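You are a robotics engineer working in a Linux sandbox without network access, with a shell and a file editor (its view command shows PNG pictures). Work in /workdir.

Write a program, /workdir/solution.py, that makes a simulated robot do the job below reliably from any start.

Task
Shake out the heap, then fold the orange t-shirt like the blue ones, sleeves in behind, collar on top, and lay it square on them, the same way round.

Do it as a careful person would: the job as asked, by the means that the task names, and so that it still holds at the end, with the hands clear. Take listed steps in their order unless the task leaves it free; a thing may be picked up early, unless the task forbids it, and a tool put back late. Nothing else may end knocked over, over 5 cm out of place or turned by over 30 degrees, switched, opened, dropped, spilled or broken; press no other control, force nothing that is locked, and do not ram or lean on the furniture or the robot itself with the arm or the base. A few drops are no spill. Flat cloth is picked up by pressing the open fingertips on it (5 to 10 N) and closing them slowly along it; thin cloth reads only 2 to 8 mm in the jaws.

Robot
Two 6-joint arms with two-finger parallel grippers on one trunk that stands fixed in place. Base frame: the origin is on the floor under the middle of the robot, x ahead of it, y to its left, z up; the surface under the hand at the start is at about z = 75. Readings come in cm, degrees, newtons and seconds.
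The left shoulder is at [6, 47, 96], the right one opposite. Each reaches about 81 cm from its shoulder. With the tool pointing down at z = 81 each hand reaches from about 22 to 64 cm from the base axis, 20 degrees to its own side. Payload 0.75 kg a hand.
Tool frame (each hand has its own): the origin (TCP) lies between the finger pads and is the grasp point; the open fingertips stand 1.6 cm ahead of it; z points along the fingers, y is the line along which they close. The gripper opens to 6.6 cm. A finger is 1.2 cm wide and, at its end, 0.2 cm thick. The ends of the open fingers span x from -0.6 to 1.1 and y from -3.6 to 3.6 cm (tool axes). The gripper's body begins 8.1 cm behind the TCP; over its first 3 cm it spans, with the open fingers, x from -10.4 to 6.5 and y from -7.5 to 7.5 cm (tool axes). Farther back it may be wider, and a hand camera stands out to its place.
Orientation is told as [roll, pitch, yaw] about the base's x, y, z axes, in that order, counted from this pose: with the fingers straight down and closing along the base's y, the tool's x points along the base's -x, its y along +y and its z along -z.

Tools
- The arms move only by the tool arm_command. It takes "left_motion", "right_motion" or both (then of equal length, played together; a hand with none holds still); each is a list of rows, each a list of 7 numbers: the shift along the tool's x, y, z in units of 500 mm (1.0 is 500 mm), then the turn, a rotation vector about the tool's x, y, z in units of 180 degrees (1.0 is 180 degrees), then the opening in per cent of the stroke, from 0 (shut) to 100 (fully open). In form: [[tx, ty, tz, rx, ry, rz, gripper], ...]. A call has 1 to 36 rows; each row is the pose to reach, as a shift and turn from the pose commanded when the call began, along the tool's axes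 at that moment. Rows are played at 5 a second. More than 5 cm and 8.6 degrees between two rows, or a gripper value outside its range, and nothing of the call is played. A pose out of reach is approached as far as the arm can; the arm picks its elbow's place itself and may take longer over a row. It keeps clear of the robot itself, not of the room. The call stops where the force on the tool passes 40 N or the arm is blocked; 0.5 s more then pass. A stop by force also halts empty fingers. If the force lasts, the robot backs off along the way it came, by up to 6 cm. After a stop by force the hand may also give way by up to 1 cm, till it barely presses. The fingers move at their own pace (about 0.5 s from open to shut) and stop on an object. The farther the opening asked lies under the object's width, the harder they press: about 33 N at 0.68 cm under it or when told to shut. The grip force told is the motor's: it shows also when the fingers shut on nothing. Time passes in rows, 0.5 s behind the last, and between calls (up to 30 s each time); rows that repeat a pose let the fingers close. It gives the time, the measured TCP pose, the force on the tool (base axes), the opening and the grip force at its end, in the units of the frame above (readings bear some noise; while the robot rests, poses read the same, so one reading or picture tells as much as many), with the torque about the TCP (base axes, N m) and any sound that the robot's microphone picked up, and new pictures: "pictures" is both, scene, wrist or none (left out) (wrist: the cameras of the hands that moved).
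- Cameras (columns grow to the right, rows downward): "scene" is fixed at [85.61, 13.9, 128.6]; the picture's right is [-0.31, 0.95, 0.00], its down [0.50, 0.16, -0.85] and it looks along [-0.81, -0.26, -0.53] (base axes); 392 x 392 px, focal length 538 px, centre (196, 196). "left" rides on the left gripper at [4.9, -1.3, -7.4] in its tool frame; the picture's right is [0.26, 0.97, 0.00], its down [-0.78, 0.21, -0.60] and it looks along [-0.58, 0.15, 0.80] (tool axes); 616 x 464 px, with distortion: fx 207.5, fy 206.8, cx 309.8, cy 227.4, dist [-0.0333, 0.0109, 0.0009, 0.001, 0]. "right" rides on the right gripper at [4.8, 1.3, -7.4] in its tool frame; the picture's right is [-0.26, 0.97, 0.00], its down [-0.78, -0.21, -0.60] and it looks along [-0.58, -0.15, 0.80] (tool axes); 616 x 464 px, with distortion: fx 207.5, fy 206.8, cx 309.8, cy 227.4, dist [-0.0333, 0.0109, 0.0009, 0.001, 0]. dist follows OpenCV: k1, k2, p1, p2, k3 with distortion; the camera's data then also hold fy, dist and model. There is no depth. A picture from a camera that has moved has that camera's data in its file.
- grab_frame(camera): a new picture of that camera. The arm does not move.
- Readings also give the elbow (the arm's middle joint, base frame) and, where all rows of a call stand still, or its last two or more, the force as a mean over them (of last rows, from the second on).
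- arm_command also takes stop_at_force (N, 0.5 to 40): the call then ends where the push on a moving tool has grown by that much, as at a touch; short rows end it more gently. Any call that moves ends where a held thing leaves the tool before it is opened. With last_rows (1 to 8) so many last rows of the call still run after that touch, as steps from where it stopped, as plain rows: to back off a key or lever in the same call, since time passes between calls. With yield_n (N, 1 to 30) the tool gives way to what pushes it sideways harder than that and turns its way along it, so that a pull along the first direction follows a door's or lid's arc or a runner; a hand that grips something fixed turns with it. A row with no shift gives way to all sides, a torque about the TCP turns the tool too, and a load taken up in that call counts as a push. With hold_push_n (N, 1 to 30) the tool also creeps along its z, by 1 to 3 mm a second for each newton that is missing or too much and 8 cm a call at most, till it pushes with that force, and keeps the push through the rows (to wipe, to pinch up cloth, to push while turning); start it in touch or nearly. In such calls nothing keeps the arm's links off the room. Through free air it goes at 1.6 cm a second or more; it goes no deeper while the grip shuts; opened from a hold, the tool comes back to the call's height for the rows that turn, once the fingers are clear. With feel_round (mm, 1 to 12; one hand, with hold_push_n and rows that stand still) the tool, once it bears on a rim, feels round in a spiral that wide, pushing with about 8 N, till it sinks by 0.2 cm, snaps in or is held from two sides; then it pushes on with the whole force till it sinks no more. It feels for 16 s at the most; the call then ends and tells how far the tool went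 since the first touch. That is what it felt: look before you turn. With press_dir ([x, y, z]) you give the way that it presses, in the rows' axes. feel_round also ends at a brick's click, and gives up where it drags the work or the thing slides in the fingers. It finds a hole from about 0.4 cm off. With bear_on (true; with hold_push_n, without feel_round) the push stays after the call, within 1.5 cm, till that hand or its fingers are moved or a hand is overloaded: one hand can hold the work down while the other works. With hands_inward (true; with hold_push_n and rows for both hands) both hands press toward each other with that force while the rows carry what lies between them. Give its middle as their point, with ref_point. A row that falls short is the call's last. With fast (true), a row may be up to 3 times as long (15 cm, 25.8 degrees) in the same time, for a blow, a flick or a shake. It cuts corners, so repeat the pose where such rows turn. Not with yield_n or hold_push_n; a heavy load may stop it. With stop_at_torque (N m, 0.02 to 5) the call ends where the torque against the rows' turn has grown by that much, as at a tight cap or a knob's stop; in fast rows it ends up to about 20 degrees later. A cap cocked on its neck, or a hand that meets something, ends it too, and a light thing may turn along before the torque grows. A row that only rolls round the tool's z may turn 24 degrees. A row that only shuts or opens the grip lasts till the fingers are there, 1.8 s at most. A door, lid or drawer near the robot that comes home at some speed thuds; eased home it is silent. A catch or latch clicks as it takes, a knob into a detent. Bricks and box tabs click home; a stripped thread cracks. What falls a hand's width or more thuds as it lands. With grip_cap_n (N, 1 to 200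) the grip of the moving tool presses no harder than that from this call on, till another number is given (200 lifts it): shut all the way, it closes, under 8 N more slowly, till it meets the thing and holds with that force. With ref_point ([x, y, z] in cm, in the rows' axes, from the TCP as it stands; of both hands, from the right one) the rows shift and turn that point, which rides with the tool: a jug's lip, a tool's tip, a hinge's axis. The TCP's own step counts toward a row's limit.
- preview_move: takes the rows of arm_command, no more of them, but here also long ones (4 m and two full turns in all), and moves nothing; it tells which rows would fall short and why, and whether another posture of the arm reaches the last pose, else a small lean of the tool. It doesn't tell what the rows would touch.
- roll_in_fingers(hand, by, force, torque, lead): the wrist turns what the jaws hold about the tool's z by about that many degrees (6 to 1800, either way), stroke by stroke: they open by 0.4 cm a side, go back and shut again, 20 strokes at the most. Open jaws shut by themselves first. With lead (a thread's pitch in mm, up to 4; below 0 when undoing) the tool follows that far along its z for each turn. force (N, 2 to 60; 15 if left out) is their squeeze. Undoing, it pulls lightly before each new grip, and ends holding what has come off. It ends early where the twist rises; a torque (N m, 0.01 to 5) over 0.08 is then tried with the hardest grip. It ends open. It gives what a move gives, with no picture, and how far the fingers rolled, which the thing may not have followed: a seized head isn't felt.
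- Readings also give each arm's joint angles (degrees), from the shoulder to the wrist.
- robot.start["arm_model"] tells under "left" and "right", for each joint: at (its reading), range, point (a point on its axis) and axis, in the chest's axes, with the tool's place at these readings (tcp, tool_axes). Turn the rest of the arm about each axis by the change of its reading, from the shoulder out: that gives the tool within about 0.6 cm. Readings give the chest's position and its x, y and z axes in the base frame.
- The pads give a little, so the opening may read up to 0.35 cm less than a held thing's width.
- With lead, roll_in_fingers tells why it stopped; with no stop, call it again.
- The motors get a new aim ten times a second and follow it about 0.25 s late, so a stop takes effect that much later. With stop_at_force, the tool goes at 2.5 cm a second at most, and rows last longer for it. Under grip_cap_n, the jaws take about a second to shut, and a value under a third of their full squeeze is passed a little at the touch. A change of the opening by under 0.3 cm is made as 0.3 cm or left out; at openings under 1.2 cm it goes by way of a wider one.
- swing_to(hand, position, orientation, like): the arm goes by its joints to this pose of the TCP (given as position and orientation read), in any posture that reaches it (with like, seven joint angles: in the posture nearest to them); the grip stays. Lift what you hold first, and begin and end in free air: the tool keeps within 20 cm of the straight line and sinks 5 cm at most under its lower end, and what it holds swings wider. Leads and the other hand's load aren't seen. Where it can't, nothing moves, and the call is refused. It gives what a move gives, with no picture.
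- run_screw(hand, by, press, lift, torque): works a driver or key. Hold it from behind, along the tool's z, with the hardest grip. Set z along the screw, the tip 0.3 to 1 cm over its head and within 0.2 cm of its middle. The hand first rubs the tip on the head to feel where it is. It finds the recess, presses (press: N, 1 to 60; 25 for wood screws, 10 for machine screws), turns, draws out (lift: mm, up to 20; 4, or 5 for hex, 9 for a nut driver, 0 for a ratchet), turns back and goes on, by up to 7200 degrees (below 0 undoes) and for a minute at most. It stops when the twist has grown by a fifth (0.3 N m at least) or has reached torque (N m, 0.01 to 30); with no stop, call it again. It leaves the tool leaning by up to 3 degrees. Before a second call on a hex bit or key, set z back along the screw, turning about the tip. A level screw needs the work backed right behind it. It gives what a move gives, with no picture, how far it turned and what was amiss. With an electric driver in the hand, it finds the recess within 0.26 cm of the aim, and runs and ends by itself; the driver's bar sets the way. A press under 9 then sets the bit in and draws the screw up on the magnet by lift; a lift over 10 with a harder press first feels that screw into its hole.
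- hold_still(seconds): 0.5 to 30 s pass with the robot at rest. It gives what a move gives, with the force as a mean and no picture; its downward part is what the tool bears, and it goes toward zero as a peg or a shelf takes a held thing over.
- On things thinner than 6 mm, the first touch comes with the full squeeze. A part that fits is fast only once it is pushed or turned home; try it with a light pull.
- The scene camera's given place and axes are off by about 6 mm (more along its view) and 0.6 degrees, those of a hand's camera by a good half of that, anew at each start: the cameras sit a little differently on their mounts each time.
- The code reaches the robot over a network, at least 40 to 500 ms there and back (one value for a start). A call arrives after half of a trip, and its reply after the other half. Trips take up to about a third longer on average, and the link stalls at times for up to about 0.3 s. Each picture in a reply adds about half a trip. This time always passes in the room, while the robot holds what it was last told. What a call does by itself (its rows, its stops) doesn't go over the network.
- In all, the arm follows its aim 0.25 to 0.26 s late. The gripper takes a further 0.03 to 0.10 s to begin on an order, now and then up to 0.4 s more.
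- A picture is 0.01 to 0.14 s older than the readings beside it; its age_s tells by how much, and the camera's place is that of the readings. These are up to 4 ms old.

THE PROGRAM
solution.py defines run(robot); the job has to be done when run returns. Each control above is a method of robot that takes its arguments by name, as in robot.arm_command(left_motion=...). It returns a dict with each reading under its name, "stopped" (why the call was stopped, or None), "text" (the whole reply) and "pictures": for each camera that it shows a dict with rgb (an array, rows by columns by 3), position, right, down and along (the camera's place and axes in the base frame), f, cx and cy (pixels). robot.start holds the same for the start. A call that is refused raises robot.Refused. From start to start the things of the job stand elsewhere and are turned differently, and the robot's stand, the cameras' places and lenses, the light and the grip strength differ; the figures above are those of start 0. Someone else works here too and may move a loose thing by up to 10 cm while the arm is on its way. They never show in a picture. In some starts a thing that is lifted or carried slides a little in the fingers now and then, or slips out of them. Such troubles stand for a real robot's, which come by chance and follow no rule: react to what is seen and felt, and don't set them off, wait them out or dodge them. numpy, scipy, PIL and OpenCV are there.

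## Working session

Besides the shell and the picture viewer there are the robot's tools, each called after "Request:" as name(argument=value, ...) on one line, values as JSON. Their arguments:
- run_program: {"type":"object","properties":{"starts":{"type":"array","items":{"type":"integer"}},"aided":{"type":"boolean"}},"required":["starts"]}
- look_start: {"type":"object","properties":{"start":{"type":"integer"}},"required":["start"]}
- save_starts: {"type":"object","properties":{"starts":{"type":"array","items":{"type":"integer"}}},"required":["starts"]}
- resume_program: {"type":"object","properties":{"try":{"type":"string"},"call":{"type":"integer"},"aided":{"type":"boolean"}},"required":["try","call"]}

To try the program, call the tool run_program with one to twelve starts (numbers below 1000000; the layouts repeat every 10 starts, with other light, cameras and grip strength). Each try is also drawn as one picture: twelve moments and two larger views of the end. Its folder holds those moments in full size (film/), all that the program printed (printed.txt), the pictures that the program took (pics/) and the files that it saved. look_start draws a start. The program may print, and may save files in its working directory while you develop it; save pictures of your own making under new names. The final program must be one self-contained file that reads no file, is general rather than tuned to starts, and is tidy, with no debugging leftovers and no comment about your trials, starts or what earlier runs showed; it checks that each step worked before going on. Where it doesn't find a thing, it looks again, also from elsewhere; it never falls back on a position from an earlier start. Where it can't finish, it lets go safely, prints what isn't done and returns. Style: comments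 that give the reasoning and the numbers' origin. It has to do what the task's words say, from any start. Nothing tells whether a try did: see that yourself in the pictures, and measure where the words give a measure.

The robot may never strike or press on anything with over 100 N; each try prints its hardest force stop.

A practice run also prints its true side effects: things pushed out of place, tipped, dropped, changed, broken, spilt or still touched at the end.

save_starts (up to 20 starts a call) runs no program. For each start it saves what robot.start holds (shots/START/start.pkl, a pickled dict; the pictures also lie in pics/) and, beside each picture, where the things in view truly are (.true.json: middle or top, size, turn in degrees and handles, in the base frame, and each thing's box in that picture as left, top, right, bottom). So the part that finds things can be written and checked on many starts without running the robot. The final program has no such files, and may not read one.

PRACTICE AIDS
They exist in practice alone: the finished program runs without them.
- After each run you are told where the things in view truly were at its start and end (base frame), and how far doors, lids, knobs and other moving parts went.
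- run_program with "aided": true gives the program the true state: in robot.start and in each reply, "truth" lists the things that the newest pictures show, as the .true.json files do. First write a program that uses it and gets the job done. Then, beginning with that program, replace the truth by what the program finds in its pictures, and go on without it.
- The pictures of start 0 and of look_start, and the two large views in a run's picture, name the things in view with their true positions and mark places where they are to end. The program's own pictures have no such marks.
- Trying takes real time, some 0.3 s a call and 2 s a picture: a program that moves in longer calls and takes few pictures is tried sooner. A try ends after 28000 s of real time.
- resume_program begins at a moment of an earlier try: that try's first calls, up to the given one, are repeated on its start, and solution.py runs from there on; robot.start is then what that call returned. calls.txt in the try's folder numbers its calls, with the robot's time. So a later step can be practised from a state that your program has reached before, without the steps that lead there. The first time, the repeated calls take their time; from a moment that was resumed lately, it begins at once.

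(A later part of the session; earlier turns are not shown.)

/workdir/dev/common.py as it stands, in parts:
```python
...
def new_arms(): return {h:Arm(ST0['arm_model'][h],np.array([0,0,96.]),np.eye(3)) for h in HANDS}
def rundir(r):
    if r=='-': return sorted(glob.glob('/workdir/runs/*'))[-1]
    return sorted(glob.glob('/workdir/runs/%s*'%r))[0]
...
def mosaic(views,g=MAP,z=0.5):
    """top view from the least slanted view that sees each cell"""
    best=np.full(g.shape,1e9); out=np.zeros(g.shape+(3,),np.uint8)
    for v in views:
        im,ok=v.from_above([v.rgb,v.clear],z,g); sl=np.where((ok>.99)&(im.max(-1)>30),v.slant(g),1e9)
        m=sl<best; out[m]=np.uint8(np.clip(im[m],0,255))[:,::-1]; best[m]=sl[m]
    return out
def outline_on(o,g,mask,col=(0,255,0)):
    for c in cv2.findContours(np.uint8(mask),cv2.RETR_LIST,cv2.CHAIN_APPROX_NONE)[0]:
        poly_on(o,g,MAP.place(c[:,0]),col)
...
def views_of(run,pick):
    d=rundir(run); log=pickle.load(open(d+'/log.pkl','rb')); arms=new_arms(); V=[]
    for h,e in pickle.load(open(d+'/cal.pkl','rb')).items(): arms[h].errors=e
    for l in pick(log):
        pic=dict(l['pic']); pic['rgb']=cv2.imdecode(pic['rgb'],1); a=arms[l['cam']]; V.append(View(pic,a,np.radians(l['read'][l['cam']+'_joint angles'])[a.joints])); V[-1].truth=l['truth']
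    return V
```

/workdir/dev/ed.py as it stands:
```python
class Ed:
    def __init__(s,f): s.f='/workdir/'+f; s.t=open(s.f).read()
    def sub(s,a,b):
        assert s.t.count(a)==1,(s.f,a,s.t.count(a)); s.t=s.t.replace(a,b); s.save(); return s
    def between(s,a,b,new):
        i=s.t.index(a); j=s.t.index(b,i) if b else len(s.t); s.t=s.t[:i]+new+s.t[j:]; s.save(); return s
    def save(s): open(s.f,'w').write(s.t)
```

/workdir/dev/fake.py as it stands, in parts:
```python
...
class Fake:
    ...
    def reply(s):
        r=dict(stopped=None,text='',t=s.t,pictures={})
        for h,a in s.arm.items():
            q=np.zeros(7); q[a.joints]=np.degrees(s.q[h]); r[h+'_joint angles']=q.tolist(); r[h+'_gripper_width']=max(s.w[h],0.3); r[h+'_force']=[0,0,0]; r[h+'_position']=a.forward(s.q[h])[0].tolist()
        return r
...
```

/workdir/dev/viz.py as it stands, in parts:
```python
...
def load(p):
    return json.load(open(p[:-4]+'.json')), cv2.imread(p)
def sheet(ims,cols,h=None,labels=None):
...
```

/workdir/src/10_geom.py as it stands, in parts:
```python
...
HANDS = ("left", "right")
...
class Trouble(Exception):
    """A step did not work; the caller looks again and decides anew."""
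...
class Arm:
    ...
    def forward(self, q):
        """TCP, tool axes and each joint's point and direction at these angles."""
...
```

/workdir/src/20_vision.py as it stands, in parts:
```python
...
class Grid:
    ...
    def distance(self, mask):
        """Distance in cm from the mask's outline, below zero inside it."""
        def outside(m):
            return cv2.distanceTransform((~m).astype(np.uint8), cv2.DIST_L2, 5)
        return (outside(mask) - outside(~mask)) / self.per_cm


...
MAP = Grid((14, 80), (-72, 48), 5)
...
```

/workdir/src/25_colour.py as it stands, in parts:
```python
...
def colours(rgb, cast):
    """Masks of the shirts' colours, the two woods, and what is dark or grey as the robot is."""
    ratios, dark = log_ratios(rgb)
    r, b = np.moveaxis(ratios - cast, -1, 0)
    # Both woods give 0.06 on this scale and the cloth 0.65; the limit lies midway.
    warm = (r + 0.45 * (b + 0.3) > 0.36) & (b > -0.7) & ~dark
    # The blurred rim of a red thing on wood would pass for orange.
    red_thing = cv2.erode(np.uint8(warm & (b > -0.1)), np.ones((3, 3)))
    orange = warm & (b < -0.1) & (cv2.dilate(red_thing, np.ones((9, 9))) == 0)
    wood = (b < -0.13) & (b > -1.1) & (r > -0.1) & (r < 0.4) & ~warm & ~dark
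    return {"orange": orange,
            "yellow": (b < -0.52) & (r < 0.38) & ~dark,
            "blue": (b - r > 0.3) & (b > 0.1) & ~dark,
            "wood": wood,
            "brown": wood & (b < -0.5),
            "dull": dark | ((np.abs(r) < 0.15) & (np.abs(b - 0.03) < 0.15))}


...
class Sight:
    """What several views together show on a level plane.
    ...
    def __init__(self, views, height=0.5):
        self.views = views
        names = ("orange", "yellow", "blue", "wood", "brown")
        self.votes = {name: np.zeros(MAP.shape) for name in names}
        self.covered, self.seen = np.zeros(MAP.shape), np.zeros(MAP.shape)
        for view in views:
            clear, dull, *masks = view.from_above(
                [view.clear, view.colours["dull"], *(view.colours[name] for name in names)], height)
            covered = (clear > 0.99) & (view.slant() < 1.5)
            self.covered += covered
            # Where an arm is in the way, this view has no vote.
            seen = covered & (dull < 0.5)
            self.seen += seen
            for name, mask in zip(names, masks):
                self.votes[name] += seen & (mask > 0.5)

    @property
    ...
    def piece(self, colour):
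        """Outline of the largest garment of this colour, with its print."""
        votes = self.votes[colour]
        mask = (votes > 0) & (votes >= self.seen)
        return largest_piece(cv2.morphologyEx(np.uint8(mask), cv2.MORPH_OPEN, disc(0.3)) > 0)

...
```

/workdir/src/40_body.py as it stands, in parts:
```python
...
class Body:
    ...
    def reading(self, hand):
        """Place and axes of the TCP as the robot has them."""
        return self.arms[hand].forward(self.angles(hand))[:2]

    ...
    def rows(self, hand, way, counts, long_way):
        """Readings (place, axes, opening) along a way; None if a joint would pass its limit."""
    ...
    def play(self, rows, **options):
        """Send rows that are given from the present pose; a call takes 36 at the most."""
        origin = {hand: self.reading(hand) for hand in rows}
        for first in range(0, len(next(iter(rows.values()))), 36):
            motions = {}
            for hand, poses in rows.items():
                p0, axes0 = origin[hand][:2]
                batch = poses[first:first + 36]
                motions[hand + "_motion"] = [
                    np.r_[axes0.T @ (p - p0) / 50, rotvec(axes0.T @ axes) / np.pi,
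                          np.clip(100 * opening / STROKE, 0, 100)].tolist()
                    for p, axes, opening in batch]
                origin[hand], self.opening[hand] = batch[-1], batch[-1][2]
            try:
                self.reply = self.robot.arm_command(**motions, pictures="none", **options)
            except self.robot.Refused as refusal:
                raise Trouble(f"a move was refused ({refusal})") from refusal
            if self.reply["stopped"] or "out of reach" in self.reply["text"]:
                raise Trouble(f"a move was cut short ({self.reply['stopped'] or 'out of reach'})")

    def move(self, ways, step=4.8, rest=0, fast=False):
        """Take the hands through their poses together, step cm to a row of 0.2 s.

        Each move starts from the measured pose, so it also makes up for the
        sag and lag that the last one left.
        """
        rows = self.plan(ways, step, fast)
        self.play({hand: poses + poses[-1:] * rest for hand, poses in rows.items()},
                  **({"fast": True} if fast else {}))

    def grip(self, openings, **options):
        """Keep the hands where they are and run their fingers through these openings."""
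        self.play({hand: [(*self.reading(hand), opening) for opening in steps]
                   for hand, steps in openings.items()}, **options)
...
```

View /workdir/pics/a.png

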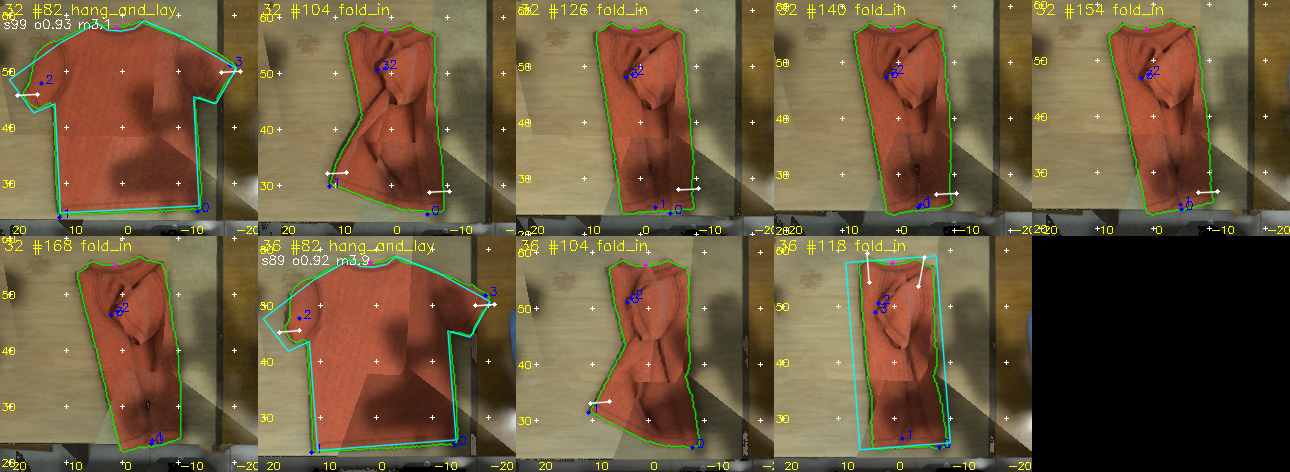

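```bash
cd /workdir; python dev/dbg.py 036_start31,036_start32,036_start33,036_start37,036_start39 "[e for e in D if 'views' in e and e['tag'] in ('shake_out','trail') and e['call']>170 and any('poly' in m for m in e.get('marks',[]))]" 6 4.4 "(22,25)"; grep -h "trail length" runs/036_start3[27]/log.txt | cut -c1-140
```

```text
17
#48 t80 trail length 30.1 [[36.0, -21.0, 89.3], [33.8, -7.6, 75.2], [43.0, 10.7, 75.5], [36.8, -11.4, 75.1]]
#186 t296 trail length 26.2 [[35.7, -19.7, 88.3], [37.7, -19.4, 75.2], [33.4, 3.5, 75.5], [31.8, -1.8, 75.1]]
#215 t347 trail length 23.1 [[40.6, 0.1, 76.2], [32.7, -14.6, 75.2], [31.1, 1.0, 75.7], [35.7, -17.6, 92.7]]
#230 t375 trail length 26.1 [[43.0, -6.4, 76.0], [29.5, 4.3, 75.1], [36.8, 23.1, 85.7], [38.2, -5.8, 77.4]]
#259 t429 trail length 27.6 [[35.5, -17.1, 93.5], [35.4, -3.6, 78.0], [28.8, 6.4, 75.6], [40.1, -8.5, 75.1]]
#48 t93 trail length 27.2 [[32.5, -25.1, 89.5], [30.0, -13.1, 75.1], [38.0, 4.4, 75.2], [31.4, -16.5, 75.1]]
#179 t350 trail length 19.2 [[38.1, -3.4, 75.4], [33.6, -9.0, 77.0], [32.7, -25.0, 83.7], [31.0, -16.0, 75.1]]
#194 t381 trail length 32.1 [[32.5, 13.8, 91.8], [33.6, 9.7, 75.2], [31.6, -12.4, 75.6], [35.6, 2.9, 75.1]]
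#223 t444 trail length 26.2 [[27.3, 4.0, 76.2], [37.4, -2.9, 77.1], [30.6, -17.9, 87.1], [26.7, -4.1, 76.0]]
#286 t569 trail length 25.1 [[33.9, -20.9, 92.8], [40.2, -13.5, 75.7], [26.2, 0.2, 75.8], [33.2, -16.1, 75.1]]
#409 t796 trail length 20.5 [[31.6, -8.5, 75.7], [40.2, -2.5, 75.9], [26.8, -10.1, 75.4], [29.7, -22.5, 81.0]]
#424 t827 trail length 31.2 [[30.6, 10.6, 75.2], [32.1, 15.9, 91.4], [28.5, 3.1, 75.1], [30.9, -15.5, 75.3]]
#453 t884 trail length 27.3 [[37.7, -11.2, 75.3], [25.7, 4.3, 75.5], [34.0, -5.2, 75.2], [33.1, -25.8, 87.5]]
```

View /workdir/pics/a.png

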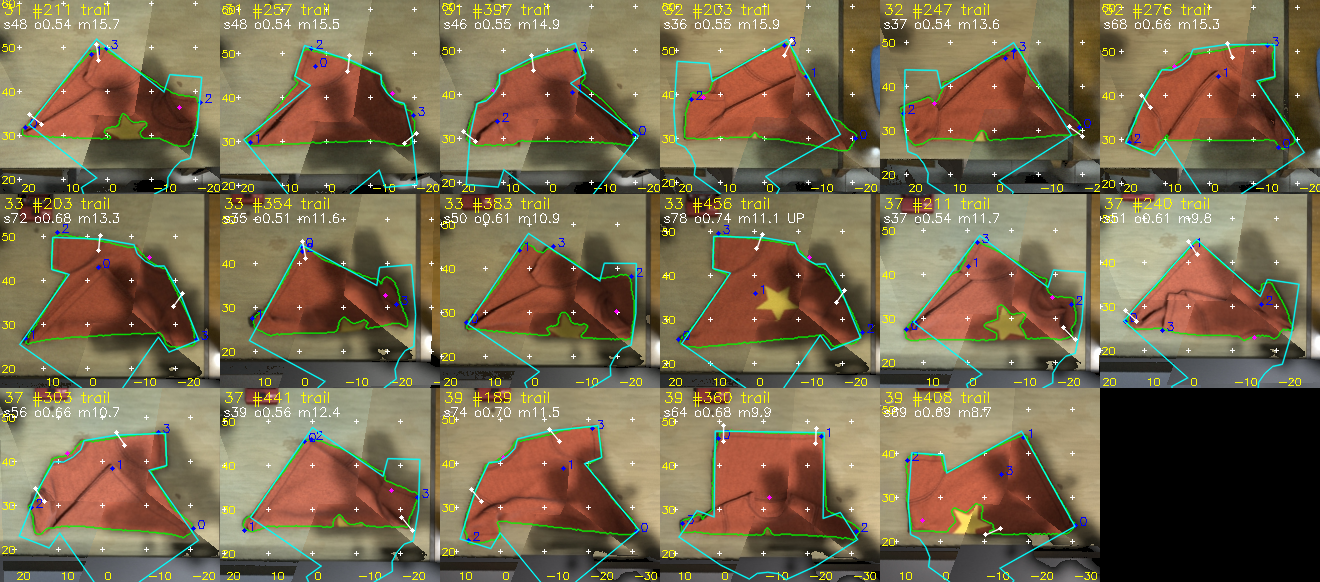

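```bash
cd /workdir; awk '{n=substr($1,2)+0} (n>=82&&n<=88)||(n>=404&&n<=545)' runs/036_start39/log.txt | sed 's/F \[[^]]*\] //g' | grep -v "> \(rec\|let_go\|shake\)" | cut -c1-200; grep -h "TEXT" runs/036*/log.txt | cut -c1-330 | head -5
```

```text
#82 t140 lay at [ 55.4 -11.6] angle -3 score 109 overlap 0.95 worst 0.9 up 0 sh 1 hem 1 open 0.93
#82 t140 > fold_sides
#82 t140 > fold_in
#82 t140 pinch left [46.6  7.9 75. ] yaw -3 lean 0
#87 t150 pinched | l tip [46.1  7.9 75.8] w 0.25
#87 t150 TROUBLE in fold_in the left hand cannot reach [ 46. -13.  77.]
#87 t150 PRINT Trying again: the left hand cannot reach [ 46. -13.  77.].
#408 t677 lay at [17.9  4.9] angle 119 score 69 overlap 0.69 worst 8.7 up 0 sh 0 hem 1 open 0.66
#408 t677 > pick_from_heap
#408 t677 pinch right [ 22.3 -11.8  75. ] yaw 24 lean 25
#413 t687 pinched | r tip [ 22.  -13.2  76.5] w 0.34
#413 t687 > trail
#420 t704 trail length 12.0 [[32.2, -34.8, 75.9], [39.0, -31.7, 75.2], [28.8, -17.8, 75.2], [35.5, -29.7, 79.1]]
#421 t705 let go | r tip [ 31.1 -32.   83.2] w 0.31
#423 t707 TROUBLE in shake_out the left hand cannot pinch at [ 30. -17.]
#423 t707 PRINT Trying again: the left hand cannot pinch at [ 30. -17.].
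#435 t720 lay at [ 10.6 -12.5] angle 132 score 18 overlap 0.19 worst 16.8 up 0 sh 0 hem 0 open 0.23
#435 t720 > pick_from_heap
#435 t720 pinch right [ 25.6 -27.3  75. ] yaw 115 lean 25
#440 t729 pinched | r tip [ 26.  -27.5  77.3] w 0.74
#440 t729 > trail
#447 t745 trail length 6.8 [[31.2, -32.3, 75.3], [34.3, -29.2, 75.2], [32.1, -22.3, 79.3], [30.5, -25.0, 77.6]]
#448 t746 let go | r tip [ 31.2 -31.8  83.3] w 0.71
#450 t748 TROUBLE in shake_out the left hand cannot pinch at [ 35. -26.]
#450 t748 PRINT Trying again: the left hand cannot pinch at [ 35. -26.].
#486 t788 TROUBLE in spread the shirt is not to be seen
#486 t788 PRINT Trying again: the shirt is not to be seen.
#486 t788 > spread
#516 t821 lay at [ 31.8 -44.6] angle -42 score 15 overlap 0.07 worst 27.5 up 0 sh 0 hem 0 open 0.18
#516 t821 > pick_from_heap
#516 t821 pinch right [ 30.1 -25.8  75. ] yaw 106 lean 0
#521 t830 pinched | r tip [ 30.4 -26.   76.9] w 0.99
#521 t830 > trail
#528 t845 trail length 7.2 [[26.8, -23.3, 75.8], [33.4, -26.4, 75.7], [30.6, -26.4, 86.3], [35.3, -30.8, 80.4]]
#529 t846 let go | r tip [ 31.  -32.   83.2] w 0.96
#531 t849 TROUBLE in shake_out the left hand cannot pinch at [ 27. -24.]
#531 t849 PRINT Trying again: the left hand cannot pinch at [ 27. -24.].
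#543 t862 lay at [ 38.2 -43.3] angle -8 score 18 overlap 0.21 worst 21.2 up 0 sh 0 hem 0 open 0.2
#543 t862 > pick_from_heap
#543 t862 pinch right [ 26.7 -36.1  75. ] yaw -47 lean 0
#265 t521 TEXT ['left hand out of reach, approached as far as the arm can: row 5 (row 5: the arm is stretched; short by 0.7 cm and 0.0 degrees)']
#398 t682 TEXT ['right hand out of reach, approached as far as the arm can: row 6 (row 6: the arm is stretched; short by 3.0 cm and 0.0 degrees)']
#468 t809 TEXT ['left hand out of reach, approached as far as the arm can: row 5 (row 5: the arm is stretched; short by 1.1 cm and 0.0 degrees)']
#160 t311 TEXT ["left hand out of reach, approached as far as the arm can: row 11 (row 11: the arm would meet the robot's body; short by 1.1 cm and 0.0 degrees)"]
#371 t615 TEXT ["right hand out of reach, approached as far as the arm can: row 1 (row 1: the arm would meet the robot's body; short by 0.8 cm and 0.0 degrees)"]
```

```bash
cd /workdir; python dev/dbg.py 036 "[e for e in D if e['tag']=='packet orange' and e['height']>4][:1]" 4 12 "(13,14)"
```

```text
8
```

View /workdir/pics/a.png

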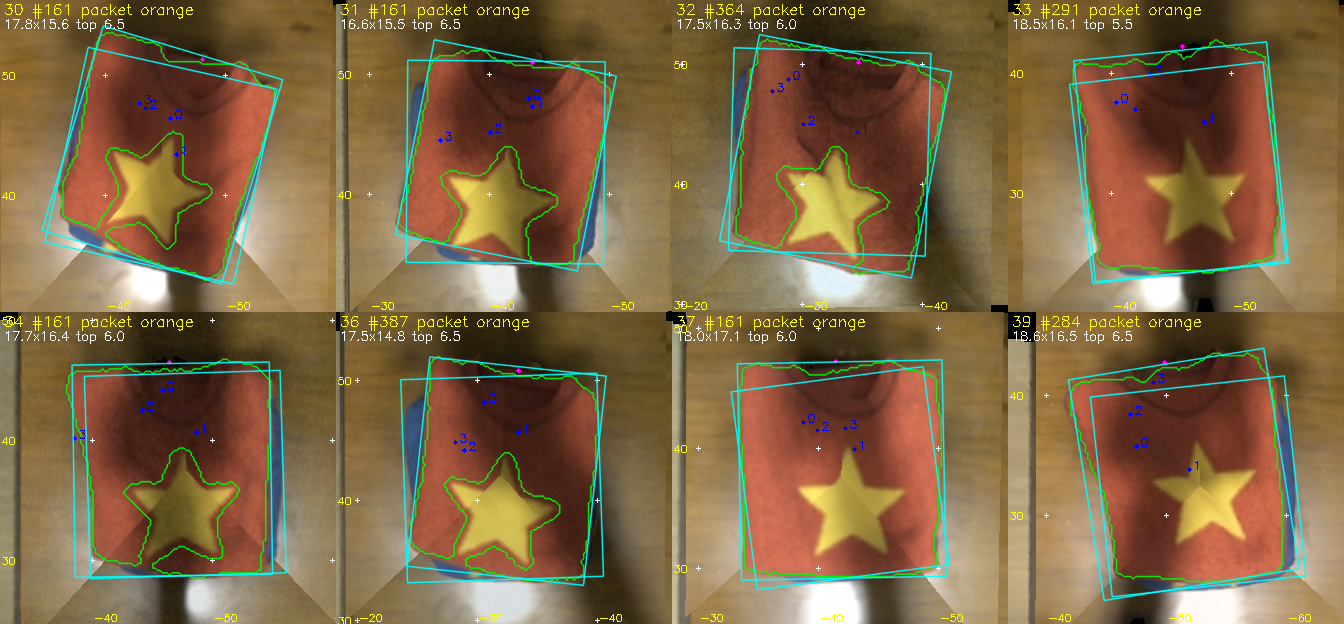

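```bash
cd /workdir; cat > dev/t22.py <<'E'
exec(open('/workdir/dev/common.py').read())
ims=[]
for run,c0,c1 in (('036_start33',286,291),('036_start37',156,161),('036_start39',455,462),('036_start39',462,468)):
    V=views_of(run,lambda L:L[:1]+L[6:7]+[l for l in L if c0<l['call']<=c1])[2:]; print(len(V))
    S=Sight(V,3.5 if len(V)==3 else 0.5); o=mosaic(V,MAP,3.5 if len(V)==3 else .5); outline_on(o,MAP,S.piece('blue'),(255,255,0)); 
    if S.piece('orange').any(): outline_on(o,MAP,S.piece('orange'))
    ims.append(o[100:,290:])
cv2.imwrite('/workdir/pics/a.png',sheet(ims,4))
E
python dev/t22.py; grep -A8 "> hang_and_lay" runs/036_start39/log.txt | head -7 | sed 's/F \[[^]]*\] //g'; grep -A8 "> hang_and_lay" runs/036_start33/log.txt | head -7 | sed 's/F \[[^]]*\] //g'; grep -B6 "TEXT" runs/036_start3[35]/log.txt -h | cut -c1-100 | tail -30
```

```text
3
3
5
4
#65 t112 > hang_and_lay
#65 t112 pinch left [32.8  3.3 75. ] yaw -53 lean 5
#65 t112 pinch right [ 45.7 -15.   75. ] yaw 127 lean 5
#70 t120 pinched | l tip [31.9  3.7 75.7] w 0.22 | r tip [ 44.4 -16.2  76.1] w 0.25
#74 t131 let go | l tip [49.1 -0.1 76.6] w 0.22 | r tip [ 48.8 -22.   77.3] w 0.25
#82 t140 lay at [ 55.4 -11.6] angle -3 score 109 overlap 0.95 worst 0.9 up 0 sh 1 hem 1 open 0.93
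#82 t140 > fold_sides
#65 t113 > hang_and_lay
#65 t113 pinch left [34.1 10.3 75. ] yaw -52 lean 5
#65 t113 pinch right [47.2 -7.9 75. ] yaw 128 lean 5
#70 t122 pinched | l tip [33.1 10.2 76.4] w 0.28 | r tip [46.  -9.  75.8] w 0.31
#74 t132 let go | l tip [50.6  6.6 77.7] w 0.25 | r tip [ 50.3 -14.9  77.5] w 0.28
#82 t142 lay at [55.7 -3.5] angle 2 score 110 overlap 0.95 worst 1.4 up 0 sh 1 hem 1 open 0.94
#82 t142 > fold_sides
#389 t667 pinch right [45.3  0.3 75. ] yaw 117 lean 20
#394 t676 let go | l tip [27.9 12.8 76.4] F [-0.2 -0.1 -3.5] w 0.31 | r tip [44.2 -0.6 75.9] F [ 9.7
#396 t678 TROUBLE in pinch a pinch caught no cloth
#396 t678 > recover
#396 t678 PRINT Trying again: a pinch caught no cloth.
#396 t678 > let_go_safely
#398 t682 TEXT ['right hand out of reach, approached as far as the arm can: row 6 (row 6: the arm is
--
#461 t794 pinched | l tip [46.5 -0.6 76.2] F [ 9.8 -8.3 -3.2] w 0.22 | r tip [ 34.4 -19.2  76.8] F [
#465 t804 let go | l tip [50.2  7.  76.9] F [-9.   7.7  1. ] w 0.22 | r tip [ 50.4 -14.8  77.5] F [-
#467 t807 TROUBLE in spread the shirt does not come to lie flat
#467 t807 > recover
#467 t807 PRINT Trying again: the shirt does not come to lie flat.
#467 t807 > let_go_safely
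#468 t809 TEXT ['left hand out of reach, approached as far as the arm can: row 5 (row 5: the arm is 
--
#153 t297 PRINT Trying again: the shirt is not folded neatly.
#153 t297 > let_go_safely
#153 t297 > spread
#159 t306 lay at [21.9 21.6] angle 95 score 29 overlap 0.37 worst 18.4 up 1 sh 0 hem 0 open 0.31
#159 t306 > pick_from_heap
#159 t306 pinch left [17.8 -0.1 75. ] yaw -164 lean 35
#160 t311 TEXT ["left hand out of reach, approached as far as the arm can: row 11 (row 11: the arm w
```

View /workdir/pics/a.png

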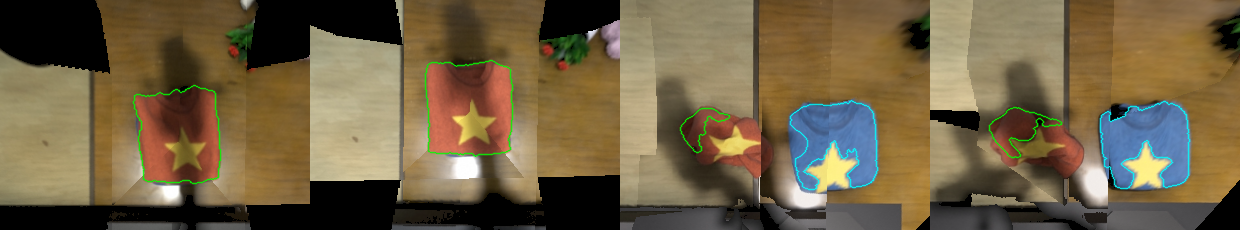

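```bash
cd /workdir; python - <<'E'
exec(open('/workdir/dev/ed.py').read())
c=Ed('src/25_colour.py')
c.sub('''            "yellow": (b < -0.52) & (r < 0.38) & ~dark,''','''            # Where it is overexposed, the print pales.
            "yellow": (b < np.where(rgb[..., 1] > 225, -0.36, -0.48)) & (r < 0.38) & ~dark,''')
c.sub('''            for name, mask in zip(names, masks):
                self.votes[name] += seen & (mask > 0.5)
''','''            masks = {name: mask > 0.5 for name, mask in zip(names, masks)}
            # The print, 8 cm across, belongs to the shirt round it.
            between = MAP.distance(MAP.distance(masks["orange"]) < 4) < -4
            masks["orange"] |= between & (MAP.distance(masks["yellow"]) < 0.8)
            for name, mask in masks.items():
                self.votes[name] += seen & mask
''')
c.sub('''        mask = (votes > 0) & (votes >= self.seen)
''','''        mask = (votes > 0.4 * self.covered) & (votes >= self.seen)
''')
b=Ed('src/40_body.py')
b.sub('''            if self.reply["stopped"] or "out of reach" in self.reply["text"]:
                raise Trouble(f"a move was cut short ({self.reply['stopped'] or 'out of reach'})")
''','''            if self.reply["stopped"]:
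                raise Trouble(f"a move was stopped ({self.reply['stopped']})")
''')
b.sub('''                  **({"fast": True} if fast else {}))
''','''                  **({"fast": True} if fast else {}))
        for hand, poses in rows.items():
            if np.linalg.norm(self.reading(hand)[0] - poses[-1][0]) > 3.5:
                raise Trouble(f"the {hand} hand has not arrived")
''')
E
python - <<'E'
import pickle,numpy as np
exec(open('/workdir/dev/common.py').read())
# how far short do plain moves end?
from scipy.spatial.transform import Rotation as R
errs=[]
for run in ('036_start30','036_start34','036_start39'):
    C=pickle.load(open(rundir(run)+'/calls.pkl','rb')); arms=new_arms(); prev=None
    for c in C:
        if c['name']!='arm_command': continue
        if prev is not None and 'hold_push_n' not in c['kw']:
            for h in HANDS:
                if h+'_motion' in c['kw']:
                    a=arms[h]; f=lambda r:a.forward(np.radians(r[h+'_joint angles'])[a.joints])
                    p,ax=f(prev)[:2]; t=p+ax@np.array(c['kw'][h+'_motion'][-1][:3])*50; errs.append((np.linalg.norm(f(c['reply'])[0]-t),c['tag'],len(c['kw'][h+'_motion'])))
        prev=c['reply']
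e=np.array([x[0] for x in errs]); print(np.percentile(e,[50,90,99,100])); print(sorted(errs)[-8:])
E
```

```text
[0.55 1.44 2.41 8.24]
[(np.float64(2.4446336972836975), 'trail', 1), (np.float64(2.516707457369293), 'fold_in', 1), (np.float64(2.5548893660086858), 'fold_in', 1), (np.float64(2.55637626148313), 'trail', 1), (np.float64(2.5670052670963575), 'fold_in', 1), (np.float64(2.6920424232837195), 'fold_in', 1), (np.float64(7.991443207775597), 'hang_and_lay', 6), (np.float64(8.244270979455665), 'hang_and_lay', 6)]
```

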